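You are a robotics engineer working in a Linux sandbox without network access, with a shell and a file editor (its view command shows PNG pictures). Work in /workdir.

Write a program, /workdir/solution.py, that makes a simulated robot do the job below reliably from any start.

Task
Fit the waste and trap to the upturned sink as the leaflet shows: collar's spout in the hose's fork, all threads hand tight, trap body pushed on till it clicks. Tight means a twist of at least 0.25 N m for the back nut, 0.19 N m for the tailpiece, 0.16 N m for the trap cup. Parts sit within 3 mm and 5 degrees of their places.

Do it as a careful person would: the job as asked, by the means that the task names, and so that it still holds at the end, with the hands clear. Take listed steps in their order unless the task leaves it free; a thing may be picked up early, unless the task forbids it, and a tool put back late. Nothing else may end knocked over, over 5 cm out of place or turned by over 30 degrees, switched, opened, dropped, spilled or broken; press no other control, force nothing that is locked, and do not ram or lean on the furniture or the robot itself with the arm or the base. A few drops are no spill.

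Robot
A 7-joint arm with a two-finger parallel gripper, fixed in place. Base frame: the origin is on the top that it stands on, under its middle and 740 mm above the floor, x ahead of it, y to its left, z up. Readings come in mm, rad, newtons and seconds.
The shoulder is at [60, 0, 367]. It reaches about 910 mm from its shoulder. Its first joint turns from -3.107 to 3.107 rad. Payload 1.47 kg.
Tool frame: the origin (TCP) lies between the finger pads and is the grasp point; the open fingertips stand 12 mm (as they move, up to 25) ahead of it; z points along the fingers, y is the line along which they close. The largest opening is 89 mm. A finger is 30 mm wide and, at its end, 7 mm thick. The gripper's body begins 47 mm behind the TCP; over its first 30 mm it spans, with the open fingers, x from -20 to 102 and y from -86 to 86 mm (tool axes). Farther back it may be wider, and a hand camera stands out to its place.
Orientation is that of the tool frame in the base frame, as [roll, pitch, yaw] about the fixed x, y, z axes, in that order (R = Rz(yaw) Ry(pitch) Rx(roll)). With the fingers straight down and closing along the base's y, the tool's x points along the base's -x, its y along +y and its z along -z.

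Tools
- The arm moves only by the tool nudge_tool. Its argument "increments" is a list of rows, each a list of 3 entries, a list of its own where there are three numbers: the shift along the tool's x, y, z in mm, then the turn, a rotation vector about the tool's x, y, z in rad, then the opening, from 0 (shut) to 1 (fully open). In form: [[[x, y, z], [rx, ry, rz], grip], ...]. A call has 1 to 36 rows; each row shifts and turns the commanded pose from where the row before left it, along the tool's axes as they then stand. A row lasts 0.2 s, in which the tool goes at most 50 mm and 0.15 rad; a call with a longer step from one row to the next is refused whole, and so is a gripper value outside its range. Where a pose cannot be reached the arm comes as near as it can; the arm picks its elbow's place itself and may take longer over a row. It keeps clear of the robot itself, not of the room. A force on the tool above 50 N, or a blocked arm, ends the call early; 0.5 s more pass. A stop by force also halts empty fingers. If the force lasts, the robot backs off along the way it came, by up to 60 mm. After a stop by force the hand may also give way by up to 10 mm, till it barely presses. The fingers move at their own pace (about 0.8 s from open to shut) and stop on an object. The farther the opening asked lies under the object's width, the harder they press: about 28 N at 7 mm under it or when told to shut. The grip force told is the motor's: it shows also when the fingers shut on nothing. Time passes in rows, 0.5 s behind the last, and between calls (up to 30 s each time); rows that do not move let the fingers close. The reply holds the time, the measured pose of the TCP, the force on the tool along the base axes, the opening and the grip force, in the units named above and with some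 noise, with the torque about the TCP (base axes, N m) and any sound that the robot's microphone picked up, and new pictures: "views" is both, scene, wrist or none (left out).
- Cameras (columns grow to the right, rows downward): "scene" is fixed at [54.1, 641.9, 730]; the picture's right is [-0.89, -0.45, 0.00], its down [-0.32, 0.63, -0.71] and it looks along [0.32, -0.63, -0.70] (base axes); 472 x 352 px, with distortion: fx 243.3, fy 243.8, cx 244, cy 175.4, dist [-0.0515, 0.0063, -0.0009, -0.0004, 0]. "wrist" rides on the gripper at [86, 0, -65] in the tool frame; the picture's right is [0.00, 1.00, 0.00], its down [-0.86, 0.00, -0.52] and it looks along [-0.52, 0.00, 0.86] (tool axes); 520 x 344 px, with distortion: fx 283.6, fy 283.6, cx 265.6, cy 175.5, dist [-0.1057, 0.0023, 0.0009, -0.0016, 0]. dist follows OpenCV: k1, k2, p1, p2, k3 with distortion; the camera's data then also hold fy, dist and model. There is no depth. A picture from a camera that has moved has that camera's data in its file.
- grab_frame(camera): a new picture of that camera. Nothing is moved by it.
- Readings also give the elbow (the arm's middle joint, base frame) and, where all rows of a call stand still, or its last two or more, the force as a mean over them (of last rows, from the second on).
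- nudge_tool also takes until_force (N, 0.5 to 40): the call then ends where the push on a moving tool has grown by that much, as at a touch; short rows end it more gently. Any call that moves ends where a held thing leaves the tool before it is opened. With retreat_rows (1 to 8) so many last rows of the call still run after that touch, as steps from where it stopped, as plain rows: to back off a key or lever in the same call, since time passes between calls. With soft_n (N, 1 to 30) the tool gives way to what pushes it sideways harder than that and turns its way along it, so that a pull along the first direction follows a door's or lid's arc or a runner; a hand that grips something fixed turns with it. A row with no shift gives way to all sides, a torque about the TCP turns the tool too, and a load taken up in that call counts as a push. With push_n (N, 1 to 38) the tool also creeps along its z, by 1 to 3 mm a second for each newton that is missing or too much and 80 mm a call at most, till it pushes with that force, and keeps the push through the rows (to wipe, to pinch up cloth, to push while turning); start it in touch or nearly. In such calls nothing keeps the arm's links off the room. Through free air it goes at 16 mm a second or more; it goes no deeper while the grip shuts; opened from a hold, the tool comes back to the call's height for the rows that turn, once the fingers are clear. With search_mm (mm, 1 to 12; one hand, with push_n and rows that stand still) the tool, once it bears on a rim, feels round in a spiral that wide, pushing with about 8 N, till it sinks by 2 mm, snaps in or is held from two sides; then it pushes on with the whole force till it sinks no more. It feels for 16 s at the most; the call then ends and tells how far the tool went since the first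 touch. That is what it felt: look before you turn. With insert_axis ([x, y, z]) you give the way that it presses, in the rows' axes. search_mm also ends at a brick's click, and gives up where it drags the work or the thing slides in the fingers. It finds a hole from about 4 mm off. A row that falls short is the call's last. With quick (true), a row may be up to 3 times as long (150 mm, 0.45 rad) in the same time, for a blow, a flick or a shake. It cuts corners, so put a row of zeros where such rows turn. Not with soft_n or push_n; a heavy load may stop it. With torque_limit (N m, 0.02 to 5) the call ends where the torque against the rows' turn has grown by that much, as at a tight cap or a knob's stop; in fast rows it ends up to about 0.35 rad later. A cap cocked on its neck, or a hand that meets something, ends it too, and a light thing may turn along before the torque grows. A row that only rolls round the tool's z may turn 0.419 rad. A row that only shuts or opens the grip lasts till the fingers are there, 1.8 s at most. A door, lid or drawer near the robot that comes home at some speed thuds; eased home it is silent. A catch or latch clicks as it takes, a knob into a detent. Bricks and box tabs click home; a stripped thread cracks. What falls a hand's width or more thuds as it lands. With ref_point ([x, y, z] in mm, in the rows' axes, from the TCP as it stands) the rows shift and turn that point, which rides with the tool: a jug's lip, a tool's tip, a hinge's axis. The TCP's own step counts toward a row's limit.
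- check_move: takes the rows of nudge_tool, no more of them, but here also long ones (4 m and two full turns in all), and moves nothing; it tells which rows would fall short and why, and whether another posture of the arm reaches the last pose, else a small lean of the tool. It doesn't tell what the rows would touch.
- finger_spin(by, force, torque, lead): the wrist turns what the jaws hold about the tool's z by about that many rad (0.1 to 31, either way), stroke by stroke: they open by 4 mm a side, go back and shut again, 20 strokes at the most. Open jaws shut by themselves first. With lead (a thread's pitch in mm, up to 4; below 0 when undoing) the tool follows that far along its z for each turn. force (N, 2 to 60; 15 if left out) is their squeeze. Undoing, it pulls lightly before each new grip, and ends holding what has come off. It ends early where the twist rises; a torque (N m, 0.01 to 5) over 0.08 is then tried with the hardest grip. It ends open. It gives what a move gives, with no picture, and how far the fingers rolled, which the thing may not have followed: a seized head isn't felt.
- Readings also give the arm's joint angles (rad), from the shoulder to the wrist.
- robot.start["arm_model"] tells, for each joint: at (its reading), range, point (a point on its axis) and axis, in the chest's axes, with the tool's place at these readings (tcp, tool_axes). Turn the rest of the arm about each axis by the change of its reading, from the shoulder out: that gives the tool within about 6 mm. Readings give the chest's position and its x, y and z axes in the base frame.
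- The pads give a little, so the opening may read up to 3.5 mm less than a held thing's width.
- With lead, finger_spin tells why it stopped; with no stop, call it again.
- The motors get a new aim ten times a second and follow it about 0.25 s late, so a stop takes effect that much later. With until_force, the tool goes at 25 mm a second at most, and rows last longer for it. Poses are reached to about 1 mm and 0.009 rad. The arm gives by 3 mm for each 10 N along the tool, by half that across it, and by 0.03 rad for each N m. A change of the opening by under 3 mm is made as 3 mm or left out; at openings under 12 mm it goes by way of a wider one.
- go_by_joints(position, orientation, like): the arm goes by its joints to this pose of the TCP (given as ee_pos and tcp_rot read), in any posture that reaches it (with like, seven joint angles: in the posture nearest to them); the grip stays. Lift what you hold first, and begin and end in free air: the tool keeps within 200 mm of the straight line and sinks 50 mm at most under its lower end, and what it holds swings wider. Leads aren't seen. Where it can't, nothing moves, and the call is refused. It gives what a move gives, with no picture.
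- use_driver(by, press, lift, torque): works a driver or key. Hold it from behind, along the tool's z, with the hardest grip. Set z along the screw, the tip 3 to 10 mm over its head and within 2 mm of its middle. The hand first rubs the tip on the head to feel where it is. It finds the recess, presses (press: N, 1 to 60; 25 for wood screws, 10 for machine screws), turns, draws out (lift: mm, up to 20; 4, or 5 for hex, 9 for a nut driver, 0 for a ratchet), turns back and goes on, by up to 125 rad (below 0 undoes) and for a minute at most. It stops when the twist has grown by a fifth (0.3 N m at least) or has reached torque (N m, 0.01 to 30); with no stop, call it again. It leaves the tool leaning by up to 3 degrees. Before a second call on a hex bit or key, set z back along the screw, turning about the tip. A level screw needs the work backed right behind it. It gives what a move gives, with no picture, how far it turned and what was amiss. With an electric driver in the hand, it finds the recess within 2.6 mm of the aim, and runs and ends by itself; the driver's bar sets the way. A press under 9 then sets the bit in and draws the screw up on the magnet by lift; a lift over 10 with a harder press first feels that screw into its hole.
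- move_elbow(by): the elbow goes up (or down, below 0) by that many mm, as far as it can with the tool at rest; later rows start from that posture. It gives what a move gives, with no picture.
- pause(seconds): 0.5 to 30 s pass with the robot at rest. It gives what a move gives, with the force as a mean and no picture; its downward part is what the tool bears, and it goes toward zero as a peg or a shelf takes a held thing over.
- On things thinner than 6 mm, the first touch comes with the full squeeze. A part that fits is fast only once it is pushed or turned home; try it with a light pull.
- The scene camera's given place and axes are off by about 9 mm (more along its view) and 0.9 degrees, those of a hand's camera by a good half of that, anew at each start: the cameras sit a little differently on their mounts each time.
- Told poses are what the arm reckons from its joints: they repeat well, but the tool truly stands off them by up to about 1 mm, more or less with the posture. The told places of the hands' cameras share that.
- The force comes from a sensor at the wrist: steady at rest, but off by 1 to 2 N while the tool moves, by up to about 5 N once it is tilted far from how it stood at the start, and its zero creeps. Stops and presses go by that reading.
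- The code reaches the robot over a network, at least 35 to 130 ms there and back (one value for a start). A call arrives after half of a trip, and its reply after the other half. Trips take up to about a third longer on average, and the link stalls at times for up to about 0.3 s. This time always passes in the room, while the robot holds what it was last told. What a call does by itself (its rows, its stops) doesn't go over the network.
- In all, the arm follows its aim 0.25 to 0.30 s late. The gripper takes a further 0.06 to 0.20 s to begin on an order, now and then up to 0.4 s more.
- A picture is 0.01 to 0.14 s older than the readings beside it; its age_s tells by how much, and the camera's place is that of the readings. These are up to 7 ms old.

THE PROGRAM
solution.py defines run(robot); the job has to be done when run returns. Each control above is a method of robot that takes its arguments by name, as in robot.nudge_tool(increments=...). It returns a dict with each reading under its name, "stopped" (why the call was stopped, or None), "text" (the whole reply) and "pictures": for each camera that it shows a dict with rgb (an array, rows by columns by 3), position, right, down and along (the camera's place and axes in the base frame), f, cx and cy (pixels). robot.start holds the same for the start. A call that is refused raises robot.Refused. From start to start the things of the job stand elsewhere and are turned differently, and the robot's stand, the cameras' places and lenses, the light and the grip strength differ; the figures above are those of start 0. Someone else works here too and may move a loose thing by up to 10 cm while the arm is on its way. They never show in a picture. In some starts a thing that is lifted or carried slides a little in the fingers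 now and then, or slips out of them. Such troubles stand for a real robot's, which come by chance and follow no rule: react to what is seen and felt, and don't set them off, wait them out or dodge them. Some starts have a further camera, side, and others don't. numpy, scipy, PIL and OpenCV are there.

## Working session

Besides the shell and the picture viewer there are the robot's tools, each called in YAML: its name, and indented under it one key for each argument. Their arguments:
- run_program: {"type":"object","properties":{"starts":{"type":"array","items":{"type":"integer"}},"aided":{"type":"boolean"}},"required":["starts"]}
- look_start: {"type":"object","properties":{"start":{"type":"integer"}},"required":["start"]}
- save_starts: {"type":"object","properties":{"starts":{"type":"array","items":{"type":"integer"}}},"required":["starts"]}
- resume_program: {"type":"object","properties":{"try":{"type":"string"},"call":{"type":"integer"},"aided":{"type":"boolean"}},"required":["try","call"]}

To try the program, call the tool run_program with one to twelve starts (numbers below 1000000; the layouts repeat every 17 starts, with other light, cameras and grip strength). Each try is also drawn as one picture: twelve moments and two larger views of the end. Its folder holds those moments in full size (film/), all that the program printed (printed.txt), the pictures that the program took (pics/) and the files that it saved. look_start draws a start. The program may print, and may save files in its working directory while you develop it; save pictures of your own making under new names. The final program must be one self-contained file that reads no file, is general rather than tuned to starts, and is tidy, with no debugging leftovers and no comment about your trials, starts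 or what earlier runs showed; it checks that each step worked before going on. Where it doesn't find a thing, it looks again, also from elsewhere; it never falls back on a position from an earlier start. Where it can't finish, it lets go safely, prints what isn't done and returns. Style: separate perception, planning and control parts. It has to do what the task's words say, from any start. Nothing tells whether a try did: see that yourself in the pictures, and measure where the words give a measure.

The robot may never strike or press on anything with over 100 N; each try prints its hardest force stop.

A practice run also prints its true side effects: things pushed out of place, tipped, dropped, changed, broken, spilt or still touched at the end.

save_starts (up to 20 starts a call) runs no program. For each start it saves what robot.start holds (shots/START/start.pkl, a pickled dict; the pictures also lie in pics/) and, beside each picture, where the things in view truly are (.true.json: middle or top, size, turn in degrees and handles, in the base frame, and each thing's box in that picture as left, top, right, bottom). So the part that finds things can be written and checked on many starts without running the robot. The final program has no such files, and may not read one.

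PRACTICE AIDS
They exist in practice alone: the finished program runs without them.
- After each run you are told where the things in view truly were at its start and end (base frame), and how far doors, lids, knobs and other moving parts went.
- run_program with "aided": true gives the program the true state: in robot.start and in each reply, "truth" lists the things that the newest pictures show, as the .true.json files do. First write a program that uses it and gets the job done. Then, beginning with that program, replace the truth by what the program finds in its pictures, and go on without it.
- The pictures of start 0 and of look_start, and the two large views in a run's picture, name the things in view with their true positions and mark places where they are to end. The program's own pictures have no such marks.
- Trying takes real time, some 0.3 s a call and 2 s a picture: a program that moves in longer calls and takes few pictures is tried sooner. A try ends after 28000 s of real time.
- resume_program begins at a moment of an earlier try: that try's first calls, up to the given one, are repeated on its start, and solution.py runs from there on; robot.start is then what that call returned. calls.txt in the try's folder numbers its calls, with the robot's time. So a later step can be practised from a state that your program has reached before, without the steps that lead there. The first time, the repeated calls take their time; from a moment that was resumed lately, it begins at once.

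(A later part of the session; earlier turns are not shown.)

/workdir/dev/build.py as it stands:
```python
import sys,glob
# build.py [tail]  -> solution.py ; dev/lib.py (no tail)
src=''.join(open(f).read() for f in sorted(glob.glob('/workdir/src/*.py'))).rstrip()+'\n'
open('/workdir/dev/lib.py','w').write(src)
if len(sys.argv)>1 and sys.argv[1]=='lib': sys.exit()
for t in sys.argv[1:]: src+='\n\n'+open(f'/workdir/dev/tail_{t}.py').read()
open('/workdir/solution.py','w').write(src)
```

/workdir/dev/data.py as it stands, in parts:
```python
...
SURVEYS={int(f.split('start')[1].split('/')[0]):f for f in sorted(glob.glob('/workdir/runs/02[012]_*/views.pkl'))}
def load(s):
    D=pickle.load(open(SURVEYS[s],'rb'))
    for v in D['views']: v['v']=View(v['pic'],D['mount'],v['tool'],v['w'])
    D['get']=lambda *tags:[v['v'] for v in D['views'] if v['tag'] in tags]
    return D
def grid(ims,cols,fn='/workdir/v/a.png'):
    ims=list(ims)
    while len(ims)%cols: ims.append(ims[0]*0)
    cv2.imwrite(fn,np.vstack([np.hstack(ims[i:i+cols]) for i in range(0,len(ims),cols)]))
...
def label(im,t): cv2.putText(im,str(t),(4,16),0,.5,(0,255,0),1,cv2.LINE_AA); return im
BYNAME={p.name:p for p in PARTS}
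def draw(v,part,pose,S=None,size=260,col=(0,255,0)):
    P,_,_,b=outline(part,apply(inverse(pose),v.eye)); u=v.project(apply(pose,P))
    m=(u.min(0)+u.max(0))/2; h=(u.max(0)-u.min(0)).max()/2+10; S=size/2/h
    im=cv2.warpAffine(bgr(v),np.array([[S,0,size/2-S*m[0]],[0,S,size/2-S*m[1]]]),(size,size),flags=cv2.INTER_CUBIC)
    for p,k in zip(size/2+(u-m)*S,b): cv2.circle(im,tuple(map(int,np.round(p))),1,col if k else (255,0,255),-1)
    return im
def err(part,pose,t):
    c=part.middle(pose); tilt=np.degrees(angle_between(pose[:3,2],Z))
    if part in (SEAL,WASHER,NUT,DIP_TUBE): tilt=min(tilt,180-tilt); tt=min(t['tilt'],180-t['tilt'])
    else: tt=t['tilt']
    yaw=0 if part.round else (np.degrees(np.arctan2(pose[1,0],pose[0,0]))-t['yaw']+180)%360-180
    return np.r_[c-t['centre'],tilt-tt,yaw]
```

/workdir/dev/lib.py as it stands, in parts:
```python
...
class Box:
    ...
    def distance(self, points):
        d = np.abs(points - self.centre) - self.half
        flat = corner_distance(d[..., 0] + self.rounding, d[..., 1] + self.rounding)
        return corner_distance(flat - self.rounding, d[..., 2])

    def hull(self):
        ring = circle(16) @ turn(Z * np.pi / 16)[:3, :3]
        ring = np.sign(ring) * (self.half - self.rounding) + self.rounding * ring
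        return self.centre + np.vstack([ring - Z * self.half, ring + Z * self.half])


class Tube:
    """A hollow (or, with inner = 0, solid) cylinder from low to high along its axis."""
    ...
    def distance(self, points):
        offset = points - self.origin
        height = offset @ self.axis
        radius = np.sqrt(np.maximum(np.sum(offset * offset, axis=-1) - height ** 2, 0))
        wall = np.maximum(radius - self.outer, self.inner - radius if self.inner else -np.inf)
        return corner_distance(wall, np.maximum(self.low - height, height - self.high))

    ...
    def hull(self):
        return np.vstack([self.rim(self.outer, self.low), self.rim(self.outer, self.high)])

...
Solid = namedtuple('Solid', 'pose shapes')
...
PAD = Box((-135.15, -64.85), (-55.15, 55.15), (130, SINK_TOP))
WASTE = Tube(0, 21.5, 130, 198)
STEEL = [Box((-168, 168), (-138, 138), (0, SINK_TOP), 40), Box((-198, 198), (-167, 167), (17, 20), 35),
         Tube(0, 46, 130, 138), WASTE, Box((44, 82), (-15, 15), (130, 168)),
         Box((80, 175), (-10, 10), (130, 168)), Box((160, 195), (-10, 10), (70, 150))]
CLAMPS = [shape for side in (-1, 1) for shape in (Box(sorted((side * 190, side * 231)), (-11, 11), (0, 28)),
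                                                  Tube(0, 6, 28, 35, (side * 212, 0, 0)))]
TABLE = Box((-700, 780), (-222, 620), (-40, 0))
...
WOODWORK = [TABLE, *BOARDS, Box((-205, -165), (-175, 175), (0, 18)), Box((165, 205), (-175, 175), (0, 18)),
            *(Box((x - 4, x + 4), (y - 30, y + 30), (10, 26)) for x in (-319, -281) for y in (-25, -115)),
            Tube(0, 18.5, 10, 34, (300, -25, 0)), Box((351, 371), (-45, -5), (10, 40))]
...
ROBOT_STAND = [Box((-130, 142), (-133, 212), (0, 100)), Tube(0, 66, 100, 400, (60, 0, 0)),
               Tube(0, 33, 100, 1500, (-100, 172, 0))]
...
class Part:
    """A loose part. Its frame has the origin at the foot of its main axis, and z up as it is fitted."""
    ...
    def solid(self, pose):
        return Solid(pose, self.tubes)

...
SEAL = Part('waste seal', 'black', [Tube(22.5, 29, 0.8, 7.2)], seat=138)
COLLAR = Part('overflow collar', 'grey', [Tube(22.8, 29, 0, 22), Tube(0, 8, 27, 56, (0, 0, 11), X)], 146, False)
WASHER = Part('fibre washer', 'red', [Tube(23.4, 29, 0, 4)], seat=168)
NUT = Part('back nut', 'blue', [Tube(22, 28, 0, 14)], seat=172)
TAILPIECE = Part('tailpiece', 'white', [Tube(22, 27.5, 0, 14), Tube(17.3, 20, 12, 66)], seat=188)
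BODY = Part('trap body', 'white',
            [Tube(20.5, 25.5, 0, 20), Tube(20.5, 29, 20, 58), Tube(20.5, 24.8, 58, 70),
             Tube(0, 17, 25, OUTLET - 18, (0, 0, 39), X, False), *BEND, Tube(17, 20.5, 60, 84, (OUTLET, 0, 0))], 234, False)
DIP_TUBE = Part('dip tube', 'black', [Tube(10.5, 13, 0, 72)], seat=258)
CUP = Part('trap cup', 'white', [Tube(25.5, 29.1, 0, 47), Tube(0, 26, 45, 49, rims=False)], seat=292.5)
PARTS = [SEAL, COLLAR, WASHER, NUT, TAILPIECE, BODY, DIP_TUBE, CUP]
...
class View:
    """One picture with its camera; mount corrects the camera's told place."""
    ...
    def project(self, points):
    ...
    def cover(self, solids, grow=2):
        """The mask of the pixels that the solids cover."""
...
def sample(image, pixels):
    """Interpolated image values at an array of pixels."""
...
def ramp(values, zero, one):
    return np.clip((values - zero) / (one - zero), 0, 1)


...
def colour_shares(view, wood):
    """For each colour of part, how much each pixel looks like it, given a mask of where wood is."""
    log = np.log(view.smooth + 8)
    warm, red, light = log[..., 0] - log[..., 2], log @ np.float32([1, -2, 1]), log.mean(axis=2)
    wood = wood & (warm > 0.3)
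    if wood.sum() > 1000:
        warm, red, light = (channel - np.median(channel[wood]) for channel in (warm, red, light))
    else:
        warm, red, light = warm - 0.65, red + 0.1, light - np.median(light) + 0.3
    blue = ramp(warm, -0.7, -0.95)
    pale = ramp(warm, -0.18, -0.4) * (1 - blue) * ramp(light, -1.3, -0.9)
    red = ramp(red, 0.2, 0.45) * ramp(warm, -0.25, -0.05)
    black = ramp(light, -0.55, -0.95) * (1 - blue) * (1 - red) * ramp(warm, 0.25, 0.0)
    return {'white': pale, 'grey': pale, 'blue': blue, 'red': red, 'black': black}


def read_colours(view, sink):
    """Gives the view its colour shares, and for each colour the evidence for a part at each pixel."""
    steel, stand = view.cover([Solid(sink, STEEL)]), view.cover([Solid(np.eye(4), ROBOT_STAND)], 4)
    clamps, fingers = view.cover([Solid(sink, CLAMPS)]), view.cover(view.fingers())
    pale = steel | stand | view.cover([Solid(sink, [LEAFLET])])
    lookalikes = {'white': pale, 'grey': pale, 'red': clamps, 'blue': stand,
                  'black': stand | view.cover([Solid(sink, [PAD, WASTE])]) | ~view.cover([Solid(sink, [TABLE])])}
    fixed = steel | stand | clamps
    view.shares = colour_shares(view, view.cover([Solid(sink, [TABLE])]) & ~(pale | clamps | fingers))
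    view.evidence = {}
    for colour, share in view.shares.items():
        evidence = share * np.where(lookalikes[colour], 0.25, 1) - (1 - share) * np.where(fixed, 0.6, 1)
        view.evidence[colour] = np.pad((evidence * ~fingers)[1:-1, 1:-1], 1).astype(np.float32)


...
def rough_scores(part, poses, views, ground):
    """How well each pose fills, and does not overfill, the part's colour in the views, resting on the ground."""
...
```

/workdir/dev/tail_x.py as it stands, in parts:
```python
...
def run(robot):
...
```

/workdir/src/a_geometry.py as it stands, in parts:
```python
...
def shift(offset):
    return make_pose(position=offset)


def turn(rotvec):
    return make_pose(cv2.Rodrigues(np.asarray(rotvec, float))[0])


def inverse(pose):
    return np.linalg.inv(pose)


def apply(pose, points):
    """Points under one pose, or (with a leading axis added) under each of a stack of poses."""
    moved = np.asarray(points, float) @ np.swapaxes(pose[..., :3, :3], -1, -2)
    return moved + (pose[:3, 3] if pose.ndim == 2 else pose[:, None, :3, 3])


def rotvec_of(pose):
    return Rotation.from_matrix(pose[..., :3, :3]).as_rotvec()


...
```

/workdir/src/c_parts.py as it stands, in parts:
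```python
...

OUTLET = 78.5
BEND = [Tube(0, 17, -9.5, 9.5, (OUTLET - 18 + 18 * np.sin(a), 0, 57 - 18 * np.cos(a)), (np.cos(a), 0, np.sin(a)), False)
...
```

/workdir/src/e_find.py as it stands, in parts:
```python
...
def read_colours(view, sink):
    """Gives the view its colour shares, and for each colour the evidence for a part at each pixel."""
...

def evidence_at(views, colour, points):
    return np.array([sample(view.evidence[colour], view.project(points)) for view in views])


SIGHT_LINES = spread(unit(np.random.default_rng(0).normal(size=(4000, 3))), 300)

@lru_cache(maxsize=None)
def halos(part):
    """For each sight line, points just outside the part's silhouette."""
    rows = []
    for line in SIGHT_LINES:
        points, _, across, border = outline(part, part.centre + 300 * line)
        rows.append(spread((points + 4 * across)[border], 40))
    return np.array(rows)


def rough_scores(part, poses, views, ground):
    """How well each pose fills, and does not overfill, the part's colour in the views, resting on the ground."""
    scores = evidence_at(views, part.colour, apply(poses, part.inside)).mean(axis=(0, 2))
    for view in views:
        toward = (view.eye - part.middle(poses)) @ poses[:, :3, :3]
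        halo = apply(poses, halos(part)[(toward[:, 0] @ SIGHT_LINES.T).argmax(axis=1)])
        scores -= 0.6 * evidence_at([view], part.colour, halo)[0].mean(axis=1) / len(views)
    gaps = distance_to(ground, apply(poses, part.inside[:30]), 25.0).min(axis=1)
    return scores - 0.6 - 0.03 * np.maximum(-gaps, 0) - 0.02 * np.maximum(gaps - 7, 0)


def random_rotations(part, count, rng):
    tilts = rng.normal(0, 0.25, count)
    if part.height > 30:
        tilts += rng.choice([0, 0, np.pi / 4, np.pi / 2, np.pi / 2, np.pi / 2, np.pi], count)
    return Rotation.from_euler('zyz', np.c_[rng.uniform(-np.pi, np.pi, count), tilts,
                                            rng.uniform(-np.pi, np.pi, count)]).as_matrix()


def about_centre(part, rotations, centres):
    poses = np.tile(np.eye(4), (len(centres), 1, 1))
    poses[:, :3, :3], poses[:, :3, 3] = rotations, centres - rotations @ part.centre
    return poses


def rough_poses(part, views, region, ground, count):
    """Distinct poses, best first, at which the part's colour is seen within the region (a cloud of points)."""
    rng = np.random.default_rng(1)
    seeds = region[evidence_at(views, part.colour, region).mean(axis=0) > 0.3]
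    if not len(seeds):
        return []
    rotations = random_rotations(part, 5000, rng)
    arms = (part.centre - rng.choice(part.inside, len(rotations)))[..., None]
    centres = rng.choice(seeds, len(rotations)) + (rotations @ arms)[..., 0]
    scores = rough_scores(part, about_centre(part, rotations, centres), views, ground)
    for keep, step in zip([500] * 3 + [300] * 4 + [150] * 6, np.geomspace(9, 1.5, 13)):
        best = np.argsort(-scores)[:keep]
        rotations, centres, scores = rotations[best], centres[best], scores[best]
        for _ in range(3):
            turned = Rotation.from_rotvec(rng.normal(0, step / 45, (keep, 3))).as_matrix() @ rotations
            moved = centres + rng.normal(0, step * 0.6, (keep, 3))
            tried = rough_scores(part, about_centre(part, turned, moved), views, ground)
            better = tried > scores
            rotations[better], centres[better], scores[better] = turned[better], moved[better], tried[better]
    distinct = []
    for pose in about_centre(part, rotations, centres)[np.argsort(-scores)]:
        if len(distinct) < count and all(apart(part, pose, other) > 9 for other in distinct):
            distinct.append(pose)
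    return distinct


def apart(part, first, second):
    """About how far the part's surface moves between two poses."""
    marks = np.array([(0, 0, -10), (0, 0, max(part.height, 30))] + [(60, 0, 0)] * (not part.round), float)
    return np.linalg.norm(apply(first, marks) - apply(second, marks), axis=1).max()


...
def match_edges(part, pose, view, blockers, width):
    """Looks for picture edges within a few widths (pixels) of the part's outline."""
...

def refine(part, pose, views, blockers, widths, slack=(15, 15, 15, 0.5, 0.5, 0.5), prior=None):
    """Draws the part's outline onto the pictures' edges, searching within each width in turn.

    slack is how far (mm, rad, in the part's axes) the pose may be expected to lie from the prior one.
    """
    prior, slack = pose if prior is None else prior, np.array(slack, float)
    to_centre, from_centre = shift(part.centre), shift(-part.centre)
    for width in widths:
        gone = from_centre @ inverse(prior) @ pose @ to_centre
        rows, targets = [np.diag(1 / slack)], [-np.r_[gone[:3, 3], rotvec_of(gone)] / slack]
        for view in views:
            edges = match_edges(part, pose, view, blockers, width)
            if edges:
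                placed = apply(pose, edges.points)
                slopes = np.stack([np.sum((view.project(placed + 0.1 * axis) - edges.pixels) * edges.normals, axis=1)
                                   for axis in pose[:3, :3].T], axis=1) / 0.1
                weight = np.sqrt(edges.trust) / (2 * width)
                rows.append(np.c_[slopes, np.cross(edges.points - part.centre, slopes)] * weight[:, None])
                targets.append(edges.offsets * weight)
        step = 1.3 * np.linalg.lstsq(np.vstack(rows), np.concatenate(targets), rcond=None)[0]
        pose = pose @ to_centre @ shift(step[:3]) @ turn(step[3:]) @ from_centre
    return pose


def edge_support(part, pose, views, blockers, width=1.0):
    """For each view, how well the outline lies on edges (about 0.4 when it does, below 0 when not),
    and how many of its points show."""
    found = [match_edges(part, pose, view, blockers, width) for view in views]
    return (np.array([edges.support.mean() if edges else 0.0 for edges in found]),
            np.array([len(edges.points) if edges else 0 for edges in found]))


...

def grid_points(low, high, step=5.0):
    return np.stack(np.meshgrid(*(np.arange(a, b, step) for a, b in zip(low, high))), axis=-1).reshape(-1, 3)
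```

```bash
cd /workdir && python3 - <<'E'
f='src/e_find.py'; s=open(f).read()
old=s[s.index('def random_rotations'):s.index('def about_centre')]
new='''def random_rotations(part, count, rng):
    """Orientations in which the part may have come to rest: standing, leaning or lying on its flat side."""
    rolls, tilts, headings = rng.uniform(-np.pi, np.pi, count), rng.normal(0, 0.2, count), rng.uniform(-np.pi, np.pi, count)
    if part.height > 30:
        tilts += rng.choice([0, 0, np.pi / 4, np.pi / 2, np.pi / 2, np.pi / 2, np.pi], count)
        flat = (np.abs(tilts - np.pi / 2) < 0.6) & (rng.random(count) < 0.8)
        rolls[flat] = (np.sign(rolls) * np.pi / 2 + rolls / 10)[flat]
    return Rotation.from_euler('zyz', np.c_[rolls, tilts, headings]).as_matrix()


'''
s=s.replace(old,new)
s=s.replace("""    seeds = region[evidence_at(views, part.colour, region).mean(axis=0) > 0.3]
""","""    evidence = evidence_at(views, part.colour, region)
    seeds = region[(evidence.sum(axis=0) > 0.2 * len(views)) & (evidence.mean(axis=0) > 0.1 - evidence.min(axis=0))]
""")
s=s.replace('''def evidence_at(views''','''def discount(views, solid):
    """Takes what the solid covers out of the views' evidence."""
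    for view in views:
        covered = view.cover([solid])
        for evidence in view.evidence.values():
            evidence[covered] = np.minimum(evidence[covered], -0.1)


def evidence_at(views''')
old=s[s.index('def refine'):s.index('def edge_support')]
new='''Slack = namedtuple('Slack', 'axes shift turn')
LOOSE = Slack(np.eye(3), (15, 15, 15), (0.5, 0.5, 0.5))


def refine(part, pose, views, blockers, widths, slack=LOOSE, prior=None):
    """Draws the part's outline onto the pictures' edges, searching within each width in turn.

    slack tells how far the part's middle may lie and be turned from the prior pose, along and about which axes.
    """
    prior, spans = pose if prior is None else prior, np.r_[slack.shift, slack.turn]
    for width in widths:
        middle = part.middle(pose)
        gone = np.r_[(middle - part.middle(prior)) @ slack.axes, rotvec_of(pose @ inverse(prior)) @ slack.axes]
        rows, targets = [np.diag(1 / spans)], [-gone / spans]
        for view in views:
            edges = match_edges(part, pose, view, blockers, width)
            if edges:
                placed = apply(pose, edges.points)
                slopes = np.stack([np.sum((view.project(placed + 0.1 * axis) - edges.pixels) * edges.normals, axis=1)
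                                   for axis in np.eye(3)], axis=1) / 0.1
                weight = np.sqrt(edges.trust) / (2 * width)
                rows.append(np.c_[slopes @ slack.axes, np.cross(placed - middle, slopes) @ slack.axes] * weight[:, None])
                targets.append(edges.offsets * weight)
        step = 1.3 * np.linalg.lstsq(np.vstack(rows), np.concatenate(targets), rcond=None)[0]
        pose = shift(middle + slack.axes @ step[:3]) @ turn(slack.axes @ step[3:]) @ shift(-middle) @ pose
    return pose


'''
s=s.replace(old,new)
old=s[s.index('def edge_support'):s.index('def grid_points')]
new='''def edge_score(part, pose, views, blockers, width=1.0):
    """How well the outline lies on edges: about 0.3 when it does, and near or below 0 when not."""
    found = [match_edges(part, pose, view, blockers, width) for view in views]
    support = np.concatenate([edges.support for edges in found if edges] + [np.zeros(30)])
    return support.mean()


WIDE, NARROW = (4, 3, 2.5, 2, 1.5), (1.5, 1.2, 1, 1, 0.8, 0.8, 0.7, 0.7)
Sighting = namedtuple('Sighting', 'pose score')


def best_fit(part, guesses, views, blockers, slack=LOOSE):
    """The guess that fits the pictures best once it is refined."""
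    rough = [(refine(part, guess, views, blockers, WIDE, slack), guess) for guess in guesses]
    rough.sort(key=lambda pair: -edge_score(part, pair[0], views, blockers, 1.5))
    fine = [refine(part, pose, views, blockers, NARROW, slack, guess) for pose, guess in rough[:3]]
    return max((Sighting(pose, edge_score(part, pose, views, blockers)) for pose in fine),
               key=lambda sighting: sighting.score, default=Sighting(None, -1))


'''
s=s.replace(old,new)
open(f,'w').write(s)
E
python3 dev/build.py lib; cd dev; cat > t14.py <<'E'
from data import *
out={}
for s in eval(sys.argv[1]):
    D=load(s); sink=D['sink']; ground=[Solid(sink,STEEL+CLAMPS+WOODWORK)]; block=[Solid(sink,STEEL+CLAMPS),Solid(np.eye(4),ROBOT_STAND)]
    for side,parts in ((-1,[TAILPIECE,COLLAR,NUT,WASHER,SEAL]),(1,[BODY,DIP_TUBE,CUP])):
        V=D['get']('survey%d'%side)
        for v in V: read_colours(v,sink)
        region=apply(sink,grid_points((min(side*150,side*600),-240,2),(max(side*150,side*600),260,95)))
        for p in parts:
            t=time.time(); G=rough_poses(p,V,region,ground,10); t1=time.time(); f=best_fit(p,G,V,block); t2=time.time()
            if f.pose is None: print(s,p.name,'none'); continue
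            if f.score>.13: discount(V,p.solid(f.pose))
            e=err(p,f.pose,D['truth'][p.name]); out[s,p.name]=f.pose
            bad=np.linalg.norm(e[:3])>5 or abs(e[3:]).max()>6
            if bad or f.score<.17 or len(sys.argv)>2: print(s,p.name,'%.2f'%f.score,e,'%.1f %.1f'%(t1-t,t2-t1),'BAD' if bad else '')
pickle.dump(out,open('/workdir/v/poses%d.pkl'%s,'wb'))
E
export OMP_NUM_THREADS=1; time (python3 t14.py "[0,1,2,3,4,5,6,7,8,9,10]" > /tmp/a.txt &  python3 t14.py "[11,12,13,14,15,16,17,21,23,30,32]" > /tmp/b.txt; wait); cat /tmp/a.txt /tmp/b.txt
```

```text
1 tailpiece 0.11 [-0.28 -0.18 -0.66  0.31  0.  ] 3.1 0.9 
1 trap body 0.16 [-0.3  -0.72  0.09  0.55 -0.07] 3.4 1.6 
2 tailpiece 0.16 [-0.61 -0.18  0.29  0.61  0.  ] 3.4 1.0 
3 dip tube 0.15 [1.02 1.06 0.92 0.23 0.  ] 3.7 0.6 
4 trap body 0.02 [12.95 -9.32 30.35 -1.6   1.12] 4.0 1.7 BAD
5 trap body -0.07 [-146.81   83.33   33.42   31.49 -108.59] 3.0 1.5 BAD
6 dip tube 0.16 [ 0.88  0.05 -0.03  0.5   0.  ] 3.7 0.6 
7 dip tube 0.16 [-0.27 -0.73  0.35  0.08  0.  ] 3.1 0.6 
8 dip tube 0.16 [-0.91 -0.47  0.67  0.06  0.  ] 2.7 0.5 bash:  3595 Killed                     python3 t14.py "[11,12,13,14,15,16,17,21,23,30,32]" > /tmp/b.txt

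real	6m12.583s
user	4m47.648s
sys	1m39.775s
```

```bash
cd /workdir/dev; sed -i 's/^def load(s):/def load(s):\n    import gc; gc.collect()/' data.py; cat > t17.py <<'E'
from data import *
import lib
p=BODY; side=1
for s in eval(sys.argv[1]):
    D=load(s); sink=D['sink']; ground=[Solid(sink,STEEL+CLAMPS+WOODWORK)]; block=[Solid(sink,STEEL+CLAMPS),Solid(np.eye(4),ROBOT_STAND)]
    V=D['get']('survey%d'%side); t=D['truth'][p.name]
    for v in V: read_colours(v,sink)
    region=apply(sink,grid_points((min(side*150,side*600),-240,2),(max(side*150,side*600),260,95)))
    e=evidence_at(V,p.colour,region); seeds=region[(e.sum(0)>.2*3)&(e.mean(0)>.1-e.min(0))]
    near=np.linalg.norm(seeds-t['centre'],axis=1)<70
    G=rough_poses(p,V,region,ground,10)
    G2=rough_poses(p,V,grid_points(np.array(t['centre'])-60,np.array(t['centre'])+60),ground,10); f=best_fit(p,G2,V,block)
    print(s,len(seeds),near.sum(),rough_scores(p,np.array(G),V,ground)[:5],[int(np.linalg.norm(err(p,g,t)[:3])) for g in G[:5]],'true %.2f'%rough_scores(p,f.pose[None],V,ground)[0],'%.2f'%f.score,err(p,f.pose,t))
E
OMP_NUM_THREADS=1 python3 t17.py "[4,5,13,15,30,2]"
```

```text
4 13765 4194 [0.46 0.46 0.44 0.42 0.42] [7, 34, 37, 11, 5] true 0.86 0.25 [0.95 0.13 0.15 0.13 0.45]
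5 38226 4051 [0.25 0.17 0.28 0.16 0.15] [52, 19, 162, 18, 28] true 0.88 0.30 [ 0.37 -0.73 -0.35 -0.11  0.6 ]
13 40631 4293 [0.81 0.77 0.27 0.18 0.11] [4, 6, 25, 33, 235] true 0.81 0.34 [-0.44  2.61 -0.06 -0.18 -0.22]
15 14867 4413 [0.77 0.69 0.52 0.45 0.4 ] [5, 4, 10, 5, 25] true 0.85 0.27 [1.19 0.14 0.69 0.89 0.03]
30 41220 4429 [0.6  0.56 0.36 0.33 0.27] [23, 15, 119, 6, 43] true 0.82 0.33 [ 0.55 -0.53  0.15 -0.03 -0.75]
2 15882 4656 [0.36 0.32 0.32 0.3  0.29] [325, 328, 330, 5, 334] true 0.61 0.28 [-1.05 -1.27  0.06  0.51 -0.3 ]
```

```bash
cd /workdir && python3 - <<'E'
f='src/e_find.py'; s=open(f).read()
old=s[s.index('def rough_scores'):s.index('def random_rotations')]
new='''@lru_cache(maxsize=None)
def relief():
    """The heights of the bench on a 2 mm grid about the waste."""
    cells = np.stack(np.meshgrid(*[np.arange(-800, 800, 2.0)] * 2, 0), axis=-1)[:, :, 0]
    heights = np.zeros(cells.shape[:2], np.float32)
    for shape in STEEL + CLAMPS + WOODWORK:
        inside = shape.distance(cells + Z * shape.centre) < 0
        heights[inside] = np.maximum(heights[inside], shape.hull()[:, 2].max())
    return heights


def heights_above(sink, points):
    """How far points lie above what is fixed on the bench."""
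    return points[..., 2] - sample(relief(), (apply(inverse(sink), points)[..., :2] + 800) / 2)


def rough_scores(part, poses, views, sink):
    """How well each pose fills, and does not overfill, the part's colour in the views, resting on the bench."""
    inside = apply(poses, part.inside)
    scores = evidence_at(views, part.colour, inside).mean(axis=(0, 2))
    for view in views:
        toward = (view.eye - part.middle(poses)) @ poses[:, :3, :3]
        halo = apply(poses, halos(part)[(toward[:, 0] @ SIGHT_LINES.T).argmax(axis=1)])
        scores -= 0.6 * evidence_at([view], part.colour, halo)[0].mean(axis=1) / len(views)
    gaps = heights_above(sink, inside)
    return scores - 0.6 - 1.5 * ramp(gaps, 0, -6).mean(axis=1) - 0.02 * np.maximum(gaps.min(axis=1) - 6, 0)


'''
s=s.replace(old,new)
old=s[s.index('def rough_poses'):s.index('def apart')]
new='''def rough_poses(part, views, region, sink, rng, count=8):
    """Distinct poses, best first, at which the part's colour is seen within the region (a cloud of points)."""
    evidence = evidence_at(views, part.colour, region)
    weights = np.maximum(evidence.mean(axis=0) + np.minimum(evidence.min(axis=0), 0) - 0.1, 0).astype(float) ** 2
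    if not weights.any():
        return []
    rotations = random_rotations(part, 5000, rng)
    arms = (part.centre - rng.choice(part.inside, len(rotations)))[..., None]
    centres = rng.choice(region, len(rotations), p=weights / weights.sum()) + (rotations @ arms)[..., 0]
    gaps = heights_above(sink, apply(about_centre(part, rotations, centres), part.inside)).min(axis=1)
    centres[:, 2] -= np.clip(gaps - 2, -15, 40)
    scores = rough_scores(part, about_centre(part, rotations, centres), views, sink)
    for keep, step in zip(np.geomspace(700, 60, 14).astype(int), np.geomspace(9, 1.5, 14)):
        best = np.argsort(-scores)[:keep]
        rotations, centres, scores = rotations[best], centres[best], scores[best]
        for shifts, turns in ((1, 0), (0.2, 1), (0.6, 0), (0.4, 0.5)):
            turned = Rotation.from_rotvec(rng.normal(0, turns * step / 35, (keep, 3))).as_matrix() @ rotations
            moved = centres + rng.normal(0, shifts * step, (keep, 3)) * (1, 1, 0.5)
            tried = rough_scores(part, about_centre(part, turned, moved), views, sink)
            better = tried > scores
            rotations[better], centres[better], scores[better] = turned[better], moved[better], tried[better]
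    distinct = []
    for pose in about_centre(part, rotations, centres)[np.argsort(-scores)]:
        if len(distinct) < count and all(apart(part, pose, other) > 9 for other in distinct):
            distinct.append(pose)
    return distinct


'''
s=s.replace(old,new)
open(f,'w').write(s)
E
python3 dev/build.py lib; cd dev; sed -i 's/rough_poses(p,V,region,ground,10)/rough_poses(p,V,region,sink,rng)/; s/^out={}/out={}; rng=np.random.default_rng(int(time.time()))/' t14.py
export OMP_NUM_THREADS=1; time (python3 t14.py "[0,1,2,3,4,5,6,7,8,9,10]" > /tmp/a.txt &  python3 t14.py "[11,12,13,14,15,16,17,21,23,30,32]" > /tmp/b.txt; wait); cat /tmp/a.txt /tmp/b.txt
```

```text
11 tailpiece -0.00 [-228.38    9.79   16.05   -4.29    0.  ] 8.5 1.2 BAD
11 dip tube 0.13 [ 0.86 -1.3  -0.64  0.36  0.  ] 3.9 0.3 
12 dip tube 0.08 [ 0.63 -0.8   0.69  0.4   0.  ] 5.5 0.4 
15 tailpiece 0.15 [ 0.11 -0.03  0.53  0.8   0.  ] 3.1 0.3 
15 dip tube 0.12 [-0.37 -0.92 -0.81  2.25  0.  ] 5.0 1.0 
21 dip tube 0.15 [-2.18 -1.71  6.69 -0.61  0.  ] 3.9 0.5 BAD
real	6m32.917s
user	4m52.477s
sys	1m47.335s
```

```bash
cd /workdir/dev; ps aux --sort=-rss | head -8 | cut -c1-160; free -m; cat /sys/fs/cgroup/memory.max /sys/fs/cgroup/memory.current 2>/dev/null; export OMP_NUM_THREADS=1; python3 - <<'E'
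import cProfile,pstats,sys,resource
sys.argv=['x','[4,5]','v']
cProfile.run(open('t14.py').read(),'/tmp/prof')
pstats.Stats('/tmp/prof').sort_stats('tottime').print_stats(14)
print(resource.getrusage(resource.RUSAGE_SELF).ru_maxrss/1e3)
E
```

```text
USER       PID %CPU %MEM    VSZ   RSS TTY      STAT START   TIME COMMAND
root         1  0.4  0.3  65264 12952 ?        S<Ll Dec26   0:22 /process_api --firecracker-init --addr 0.0.0.0:2024 --max-ws-buffer-size 32768 --block-local-co
agent     3656  0.0  0.1   7112  4224 ?        R    00:15   0:00 ps aux --sort=-rss
agent      446  0.0  0.0   5984  3500 ?        Ss   Dec26   0:00 bash /dev/fd/3
agent     3658  0.0  0.0   7696  3400 ?        S    00:15   0:00 cut -c1-160
agent     3657  0.0  0.0   7696  3296 ?        S    00:15   0:00 head -8
agent     3653  0.0  0.0   5984  3236 ?        S    00:15   0:00 bash /dev/fd/3
               total        used        free      shared  buff/cache   available
Mem:            3984         307        3589          13         306        3677
Swap:              0           0           0
4 tailpiece 0.20 [ 0.94 -1.05 -0.02  0.51  0.  ] 7.7 1.4 
4 overflow collar 0.32 [ 1.   -0.84 -0.25  0.57 -0.54] 5.4 0.8 
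4 back nut 0.34 [0.66 0.05 0.1  3.21 0.  ] 3.7 0.1 
4 fibre washer 0.37 [ 1.29 -0.51 -0.44  1.64  0.  ] 5.8 0.3 
4 waste seal 0.31 [ 0.15 -0.15 -0.13 -0.36  0.  ] 5.1 0.2 
4 trap body 0.25 [0.97 0.11 0.15 0.18 0.42] 7.2 2.9 
4 dip tube 0.25 [ 2.07 -0.57 -0.17  0.96  0.  ] 5.9 0.6 
4 trap cup 0.27 [ 1.04  0.48 -2.74  0.2   0.  ] 3.9 0.4 
5 tailpiece 0.21 [ 1.35 -0.52  0.79  0.45  0.  ] 3.3 0.7 
5 overflow collar 0.22 [ 0.27 -0.06  0.61  0.72 -0.73] 2.9 0.8 
5 back nut 0.33 [-0.03 -0.83  0.77  3.01  0.  ] 4.8 0.3 
5 fibre washer 0.38 [ 0.22  0.1  -0.64  0.74  0.  ] 3.1 0.1 
5 waste seal 0.28 [-0.09 -0.54  0.59  1.22  0.  ] 3.1 0.2 
5 trap body 0.30 [ 0.38 -0.72 -0.35 -0.05  0.58] 3.5 1.6 
5 dip tube 0.19 [ 0.32 -0.96 -0.88  0.41  0.  ] 2.9 0.4 
5 trap cup 0.33 [ 0.62  0.35 -3.65  1.92  0.  ] 2.9 0.6 
Sun Dec 27 00:16:34 2026    /tmp/prof

         7911944 function calls (7893804 primitive calls) in 84.402 seconds

   Ordered by: internal time
   List reduced from 2625 to 14 due to restriction <14>

   ncalls  tottime  percall  cumtime  percall filename:lineno(function)
      912   32.251    0.035   68.006    0.075 /workdir/dev/lib.py:520(rough_scores)
    24828   19.018    0.001   19.131    0.001 /workdir/dev/lib.py:46(apply)
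    18390    8.943    0.000   12.194    0.001 /workdir/dev/lib.py:295(project)
   294987    4.387    0.000    4.387    0.000 {method 'reduce' of 'numpy.ufunc' objects}
    19840    1.778    0.000    1.778    0.000 {remap}
    23868    1.233    0.000    1.238    0.000 /workdir/dev/lib.py:115(crossed)
     4632    0.958    0.000    5.962    0.001 /workdir/dev/lib.py:582(outline)
     8928    0.882    0.000    1.578    0.000 /workdir/dev/lib.py:354(steps_across)
     2232    0.848    0.000   10.234    0.005 /workdir/dev/lib.py:617(match_edges)
     3685    0.557    0.000    0.557    0.000 /workdir/dev/lib.py:132(corner_distance)
     2409    0.473    0.000    1.434    0.001 /workdir/dev/lib.py:248(spread)


2257.732
```

```bash
cd /workdir && sed -i 's/toward = (view.eye - part.middle(poses)) @ poses/toward = (view.eye - apply(poses, [part.centre])) @ poses/' src/e_find.py && python3 dev/build.py lib; cd dev
export OMP_NUM_THREADS=1; time (python3 t14.py "[0,1,2,3,4,5,6,7,8,9,10]" > /tmp/a.txt &  python3 t14.py "[11,12,13,14,15,16,17,21,23,30,32]" > /tmp/b.txt; wait); cat /tmp/a.txt /tmp/b.txt
```

```text
1 tailpiece 0.11 [-0.23 -0.17 -0.83  0.34  0.  ] 0.8 0.5 
1 trap body 0.17 [-0.33 -0.71  0.06  0.49 -0.04] 0.8 1.5 
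2 tailpiece 0.16 [-0.63 -0.14  0.24  0.59  0.  ] 0.8 0.3 
3 dip tube 0.15 [1.   1.1  0.97 0.3  0.  ] 0.8 0.2 
7 dip tube 0.16 [-0.24 -0.69  0.32  0.12  0.  ] 0.8 0.5 
8 dip tube 0.16 [-0.9  -0.47  0.61  0.08  0.  ] 0.8 0.3 
11 tailpiece 0.01 [-231.26   11.19   17.21    5.48    0.  ] 2.2 0.8 BAD
11 dip tube 0.13 [ 0.84 -1.28 -0.4   0.37  0.  ] 1.0 0.3 
12 dip tube 0.08 [ 0.67 -0.77  0.69  0.39  0.  ] 0.8 0.4 
15 tailpiece 0.15 [0.12 0.02 0.59 0.85 0.  ] 0.8 0.4 
15 dip tube 0.12 [-0.4  -0.99 -0.78  2.44  0.  ] 1.1 0.6 
21 dip tube 0.15 [-2.18 -1.76  6.62 -0.64  0.  ] 0.8 0.6 BAD
real	2m9.811s
user	4m11.659s
sys	0m4.461s
```

```bash
cd /workdir/dev; cat > t18.py <<'E'
from data import *
P={}
for f in glob.glob('/workdir/v/poses*.pkl'): P.update(pickle.load(open(f,'rb')))
ims=[]
for s,name in eval(sys.argv[1]):
    D=load(s); sink=D['sink']; block=[Solid(sink,STEEL+CLAMPS),Solid(np.eye(4),ROBOT_STAND)]; p=BYNAME[name]
    V=D['get'](name)
    for v in V: read_colours(v,sink)
    f=best_fit(p,[P[s,name]],V,block); print(s,name,'%.2f'%f.score,err(p,f.pose,D['truth'][name]))
    for v in V: ims.append(label(draw(v,p,f.pose,size=390),s))
grid(ims,4)
E
ls -la ../v/poses*; python3 t18.py "[(1,'tailpiece'),(13,'tailpiece'),(12,'dip tube'),(4,'dip tube'),(1,'trap cup'),(2,'trap cup')]"
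```

```text
-rw-r--r-- 1 agent agent 14817 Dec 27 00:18 ../v/poses10.pkl
-rw-r--r-- 1 agent agent 14817 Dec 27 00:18 ../v/poses32.pkl
-rw-r--r-- 1 agent agent  2865 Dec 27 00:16 ../v/poses5.pkl
1 tailpiece 0.09 [-0.32  0.15  0.07  0.54  0.  ]
13 tailpiece 0.14 [ 1.06  0.84 -0.84  0.56  0.  ]
12 dip tube -0.06 [ 0.24 -3.02 -0.2   3.92  0.  ]
4 dip tube 0.23 [ 0.97 -0.6  -0.71 -0.58  0.  ]
1 trap cup 0.30 [-1.43 -0.4  -2.5   2.92  0.  ]
2 trap cup 0.24 [-0.07 -1.44 -0.27 -2.63  0.  ]
```

View /workdir/v/a.png

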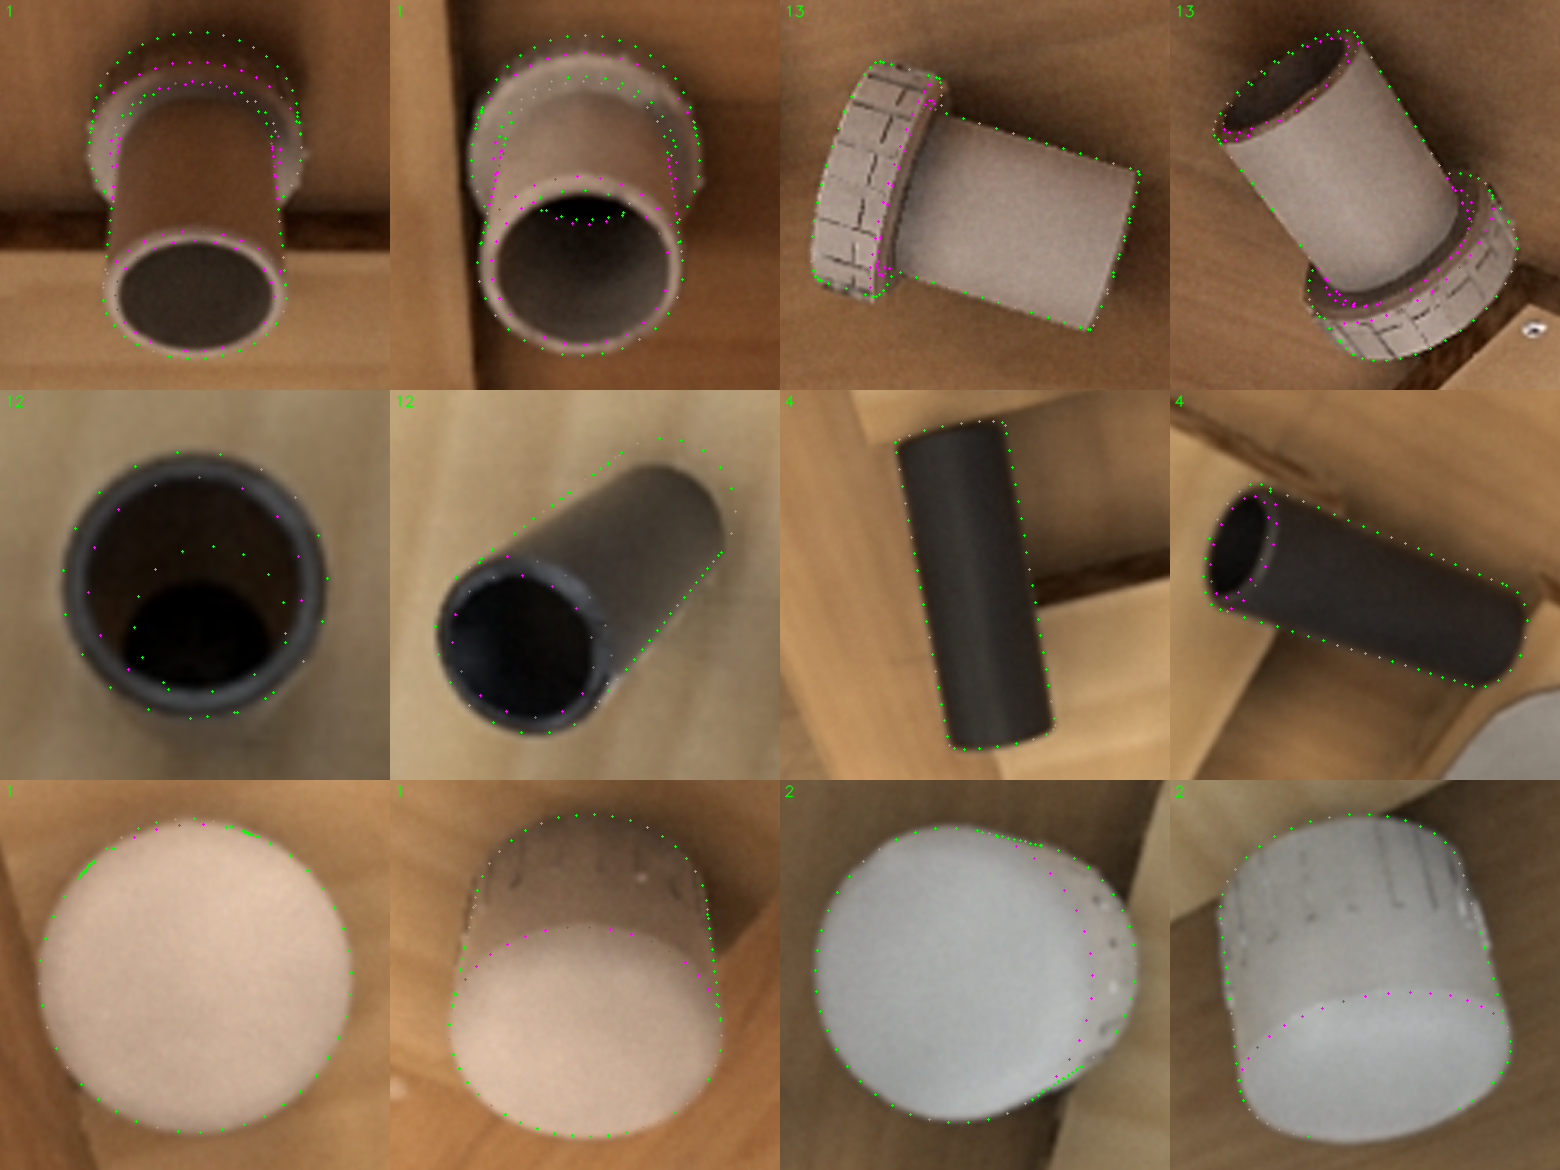

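```bash
cd /workdir && python3 - <<'E'
f='src/e_find.py'; s=open(f).read()
s=s.replace("""    return {'white': pale, 'grey': pale, 'blue': blue, 'red': red, 'black': black}
""","""    dark = np.maximum(black, ramp(warm, -0.1, -0.25) * ramp(light, -0.15, -0.4) * (1 - blue))
    return {'pale': pale, 'blue': blue, 'red': red, 'black': black, 'dark': dark}
""")
s=s.replace("""    lookalikes = {'white': pale, 'grey': pale, 'red': clamps, 'blue': stand,
                  'black': stand | view.cover([Solid(sink, [PAD, WASTE])]) | ~view.cover([Solid(sink, [TABLE])])}
    fixed = steel | stand | clamps
    view.shares = colour_shares(view, view.cover([Solid(sink, [TABLE])]) & ~(pale | clamps | fingers))
""","""    table = view.cover([Solid(sink, [TABLE])])
    black = stand | view.cover([Solid(sink, [PAD, WASTE])]) | ~table
    lookalikes = {'pale': pale, 'red': clamps, 'blue': stand, 'black': black, 'dark': black | pale}
    fixed = steel | stand | clamps
    view.shares = colour_shares(view, table & ~(pale | clamps | fingers))
""")
open(f,'w').write(s)
f='src/c_parts.py'; s=open(f).read()
s=s.replace("'white'","'pale'").replace("'grey'","'pale'").replace("'dip tube', 'black'","'dip tube', 'dark'")
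s=s.replace("[Tube(22, 27.5, 0, 14), Tube(17.3, 20, 12, 66)]","[Tube(22, 27.5, 0, 14), Tube(17.3, 23, 11, 14.4, rims=False), Tube(17.3, 20, 14.4, 66)]")
open(f,'w').write(s)
E
python3 dev/build.py lib; cd dev; cat > close.py <<'E'
# cached close views (light copies) with poses
from data import *
import os
def close_sets(name,starts=None):
    P={}
    for f in ('10','32'): P.update(pickle.load(open(f'/workdir/v/poses{f}.pkl','rb')))
    out=[]
    for s in starts or SURVEYS:
        if s==21: continue
        D=pickle.load(open(SURVEYS[s],'rb')); sink=D['sink']; block=[Solid(sink,STEEL+CLAMPS),Solid(np.eye(4),ROBOT_STAND)]; p=BYNAME[name]
        V=[View(v['pic'],D['mount'],v['tool'],v['w']) for v in D['views'] if v['tag']==name]
        if len(V)<2 or np.linalg.norm(err(p,P[s,name],D['truth'][name])[:3])>8: continue
        for v in V:
            read_colours(v,sink); v.shares={p.colour:v.shares[p.colour]}; v.evidence={p.colour:v.evidence[p.colour]}
        block+=[q.solid(P[s,q.name]) for q in PARTS if q is not p]
        out.append(dict(s=s,V=V,block=block,pose=P[s,name],truth=D['truth'][name],sink=sink))
    return out
E
cat > t19.py <<'E'
from close import *
def bend(o,r=17): return [Tube(0, r, -9.5, 9.5, (o - 18 + 18 * np.sin(a), 0, 57 - 18 * np.cos(a)), (np.cos(a), 0, np.sin(a)), False) for a in np.radians([15, 45, 75])]
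M={'waste seal':(lambda a,b,h:[Tube(a,b,4-h/2,4+h/2)],[22.5,29,6.4]),
 'overflow collar':(lambda a,b,h,r,l:[Tube(a,b,11-h/2,11+h/2),Tube(0,r,27,l,(0,0,11),X)],[22.8,29,22,8,56]),
 'fibre washer':(lambda a,b,h:[Tube(a,b,2-h/2,2+h/2)],[23.4,29,4]),
 'back nut':(lambda a,b,h:[Tube(a,b,7-h/2,7+h/2)],[22,28,14]),
 'tailpiece':(lambda R,n,a,b,h:[Tube(22,R,0,n),Tube(a,23,11,n+.4,rims=False),Tube(a,b,n+.4,h)],[27.5,14,17.3,20,66]),
 'dip tube':(lambda a,b,h:[Tube(a,b,0,h)],[10.5,13,72]),
 'trap cup':(lambda R,n,b,h:[Tube(25.5,R,0,n),Tube(25.5,b,n,h),Tube(0,26,h-2,h+2,rims=False)],[29.6,24,29.1,47]),
 'trap body':(lambda a,rs,z1,rc,z2,rt,z3,ra,o,oi,ro,z4,z5:[Tube(a,rs,0,z1),Tube(a,rc,z1,z2),Tube(a,rt,z2,z3),Tube(0,ra,25,o-18,(0,0,39),X,False),*bend(o,ra),Tube(oi,ro,z4,z5,(o,0,0))],[20.5,25.5,20,29,58,24.8,70,17,78.5,17,20.5,60,84])}
import lib
lib.Part.shell=lambda *a:None
for name in sys.argv[1:]:
    mk,x=M[name]; x=np.array(x,float); base=BYNAME[name]; S=close_sets(name)
    def score(x,keep=False):
        p=Part(name,base.colour,mk(*x),0,base.round); out=[]
        for c in S:
            pose=refine(p,c['pose'],c['V'],c['block'][:2],(WIDE[2:]+NARROW if keep==2 else (1,.8,.7)))
            if keep: c['pose']=pose
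            out.append(edge_score(p,pose,c['V'],c['block'][:2],0.8))
        return np.array(out)
    print(name,score(x,2)); best=score(x,True).mean()
    for step in (.8,.4,.2):
        for i in range(len(x)):
            y=[x+np.eye(len(x))[i]*step*k for k in (-1,1)]; sc=[score(v).mean() for v in y]
            if max(sc)>best: x=y[np.argmax(sc)]; best=score(x,True).mean()
        print('  ',x,'%.3f'%best,flush=True)
    print('  ',score(x))
E
export OMP_NUM_THREADS=1; time (python3 t19.py "trap body" "waste seal" > /tmp/a.txt &  python3 t19.py "overflow collar" "fibre washer" "back nut" tailpiece "dip tube" "trap cup" > /tmp/b.txt; wait); cat /tmp/a.txt /tmp/b.txt
```

```text
trap body [0.12 0.15 0.13 0.09 0.22 0.18 0.18 0.14 0.18 0.12 0.21 0.17 0.19 0.12 0.22 0.13 0.18 0.16 0.19 0.22 0.19]
   [21.3 26.3 20.8 29.  58.  24.8 70.  17.8 78.5 16.2 20.5 59.2 84. ] 0.203
   [21.7 25.9 20.8 29.  58.  24.8 70.  17.8 78.1 16.2 20.5 58.8 83.6] 0.211
   [21.7 26.1 20.6 29.  58.  24.8 69.8 17.6 78.3 16.2 20.5 58.6 83.6] 0.217
   [0.17 0.18 0.15 0.12 0.27 0.23 0.23 0.16 0.24 0.18 0.29 0.18 0.26 0.17 0.24 0.21 0.27 0.21 0.28 0.27 0.22]
waste seal [0.35 0.34 0.28 0.36 0.33 0.35 0.26 0.26 0.24 0.31 0.29 0.32 0.34 0.36 0.29 0.23 0.4  0.33 0.4  0.38 0.24]
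   [22.5 29.   5.6] 0.317
   [22.5 29.   6. ] 0.320
   [22.5 29.   6. ] 0.320
   [0.35 0.34 0.28 0.36 0.33 0.35 0.26 0.27 0.25 0.31 0.29 0.32 0.33 0.36 0.29 0.24 0.4  0.33 0.4  0.39 0.23]
overflow collar [0.24 0.22 0.22 0.22 0.2  0.21 0.2  0.2  0.22 0.12 0.27 0.25 0.21 0.26 0.23 0.21 0.22 0.23 0.31 0.25 0.23]
   [22.8 29.  21.2  8.  56. ] 0.233
   [22.8 29.  21.2  8.  55.6] 0.233
   [22.8 28.8 21.2  7.8 55.6] 0.238
   [0.27 0.25 0.22 0.24 0.2  0.23 0.21 0.18 0.24 0.13 0.28 0.25 0.24 0.27 0.23 0.2  0.26 0.27 0.33 0.27 0.22]
fibre washer [0.29 0.28 0.26 0.27 0.27 0.33 0.27 0.31 0.29 0.27 0.31 0.28 0.26 0.31 0.25 0.29 0.34 0.33 0.33 0.32 0.28]
   [22.6 29.   3.2] 0.326
   [22.6 29.   3.2] 0.326
   [22.6 29.   3.2] 0.326
   [0.32 0.33 0.29 0.37 0.31 0.38 0.3  0.34 0.3  0.32 0.35 0.29 0.34 0.33 0.28 0.28 0.37 0.33 0.34 0.36 0.3 ]
back nut [0.14 0.17 0.11 0.11 0.1  0.12 0.15 0.03 0.07 0.06 0.12 0.14 0.12 0.11 0.14 0.16 0.12 0.14 0.12 0.12 0.14]
   [22.8 28.8 13.2] 0.219
   [22.8 28.8 12.8] 0.220
   [22.8 28.6 13. ] 0.222
   [0.26 0.26 0.21 0.21 0.24 0.19 0.28 0.11 0.19 0.21 0.2  0.26 0.26 0.24 0.27 0.22 0.21 0.26 0.18 0.18 0.21]
tailpiece [0.2  0.2  0.1  0.2  0.09 0.16 0.15 0.15 0.14 0.2  0.17 0.2  0.18 0.16 0.15 0.2  0.24 0.19 0.15 0.16]
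   [27.5 14.8 16.5 20.  65.2] 0.195
   [27.9 14.8 16.9 20.  65.2] 0.202
   [27.7 14.6 16.7 20.  65.2] 0.209
   [0.23 0.22 0.16 0.22 0.17 0.2  0.19 0.2  0.18 0.24 0.19 0.23 0.21 0.2  0.18 0.24 0.27 0.23 0.2  0.19]
dip tube [0.15 0.14 0.19 0.2  0.18 0.16 0.07 0.14 0.18 0.15 0.13 0.21 0.26 0.16 0.13 0.13 0.23 0.25 0.19 0.14 0.15]
   [10.5 13.  71.2] 0.171
   [10.5 12.6 71.6] 0.177
   [10.3 12.8 71.4] 0.190
   [0.19 0.17 0.21 0.22 0.21 0.14 0.1  0.18 0.25 0.17 0.18 0.25 0.27 0.17 0.15 0.14 0.24 0.25 0.21 0.13 0.17]
trap cup [0.33 0.22 0.2  0.19 0.28 0.24 0.14 0.2  0.1  0.23 0.28 0.25 0.16 0.25 0.28 0.2  0.27 0.26 0.27 0.26 0.13]
   [29.6 24.8 29.1 46.2] 0.232
   [29.6 24.4 29.5 45.8] 0.245
   [29.4 24.6 29.3 46. ] 0.251
   [0.32 0.23 0.24 0.24 0.33 0.27 0.16 0.22 0.14 0.27 0.31 0.28 0.2  0.28 0.3  0.2  0.29 0.28 0.3  0.28 0.12]
real	2m45.700s
user	4m51.685s
sys	0m1.903s
```

```bash
cd /workdir && python3 - <<'E'
f='src/c_parts.py'; s=open(f).read()
i=s.index('OUTLET =')
s=s[:i]+'''OUTLET = 78.3
BEND = [Tube(0, 17.6, -9.5, 9.5, (OUTLET - 18 + 18 * np.sin(a), 0, 57 - 18 * np.cos(a)), (np.cos(a), 0, np.sin(a)), False)
        for a in np.radians([15, 45, 75])]

SEAL = Part('waste seal', 'black', [Tube(22.5, 29, 1, 7)], seat=138)
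COLLAR = Part('overflow collar', 'pale', [Tube(22.8, 28.9, 0.4, 21.6), Tube(0, 7.8, 27, 55.6, (0, 0, 11), X)], 146, False)
WASHER = Part('fibre washer', 'red', [Tube(22.7, 29, 0.4, 3.6)], seat=168)
NUT = Part('back nut', 'blue', [Tube(22.8, 28.6, 0.5, 13.5)], seat=172)
TAILPIECE = Part('tailpiece', 'pale',
                 [Tube(22, 27.7, 0.4, 15), Tube(16.8, 23, 11, 15.4, rims=False), Tube(16.8, 20, 15.4, 65.6)], seat=188)
BODY = Part('trap body', 'pale',
            [Tube(21.5, 26, 0, 20.6), Tube(21.5, 29, 20.6, 58), Tube(21.5, 24.8, 58, 69.8),
             Tube(0, 17.6, 25, OUTLET - 18, (0, 0, 39), X, False), *BEND, Tube(16.2, 20.5, 58.6, 83.6, (OUTLET, 0, 0))],
            234, False)
DIP_TUBE = Part('dip tube', 'dark', [Tube(10.3, 12.8, 0.3, 71.7)], seat=258)
CUP = Part('trap cup', 'pale', [Tube(25.5, 29.3, 0, 46), Tube(0, 26, 44, 48, rims=False)], seat=292.5)
PARTS = [SEAL, COLLAR, WASHER, NUT, TAILPIECE, BODY, DIP_TUBE, CUP]
'''
open(f,'w').write(s)
E
python3 dev/build.py lib; cd dev; python3 t18.py "[(1,'trap body'),(12,'trap body'),(5,'trap body'),(7,'back nut'),(9,'overflow collar'),(8,'trap cup')]"
```

```text
1 trap body 0.20 [-0.4  -0.55 -0.63  0.07  0.09]
12 trap body 0.31 [ 0.4  -0.4  -0.19 -0.82  0.31]
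5 trap body 0.22 [ 0.29 -0.61  0.3   0.01  0.57]
7 back nut 0.31 [ 0.37 -0.36 -0.39  0.46  0.  ]
9 overflow collar 0.30 [ 0.54 -0.55 -0.16  0.11  0.53]
8 trap cup 0.28 [ 0.18  0.2   0.1  -3.01  0.  ]
```

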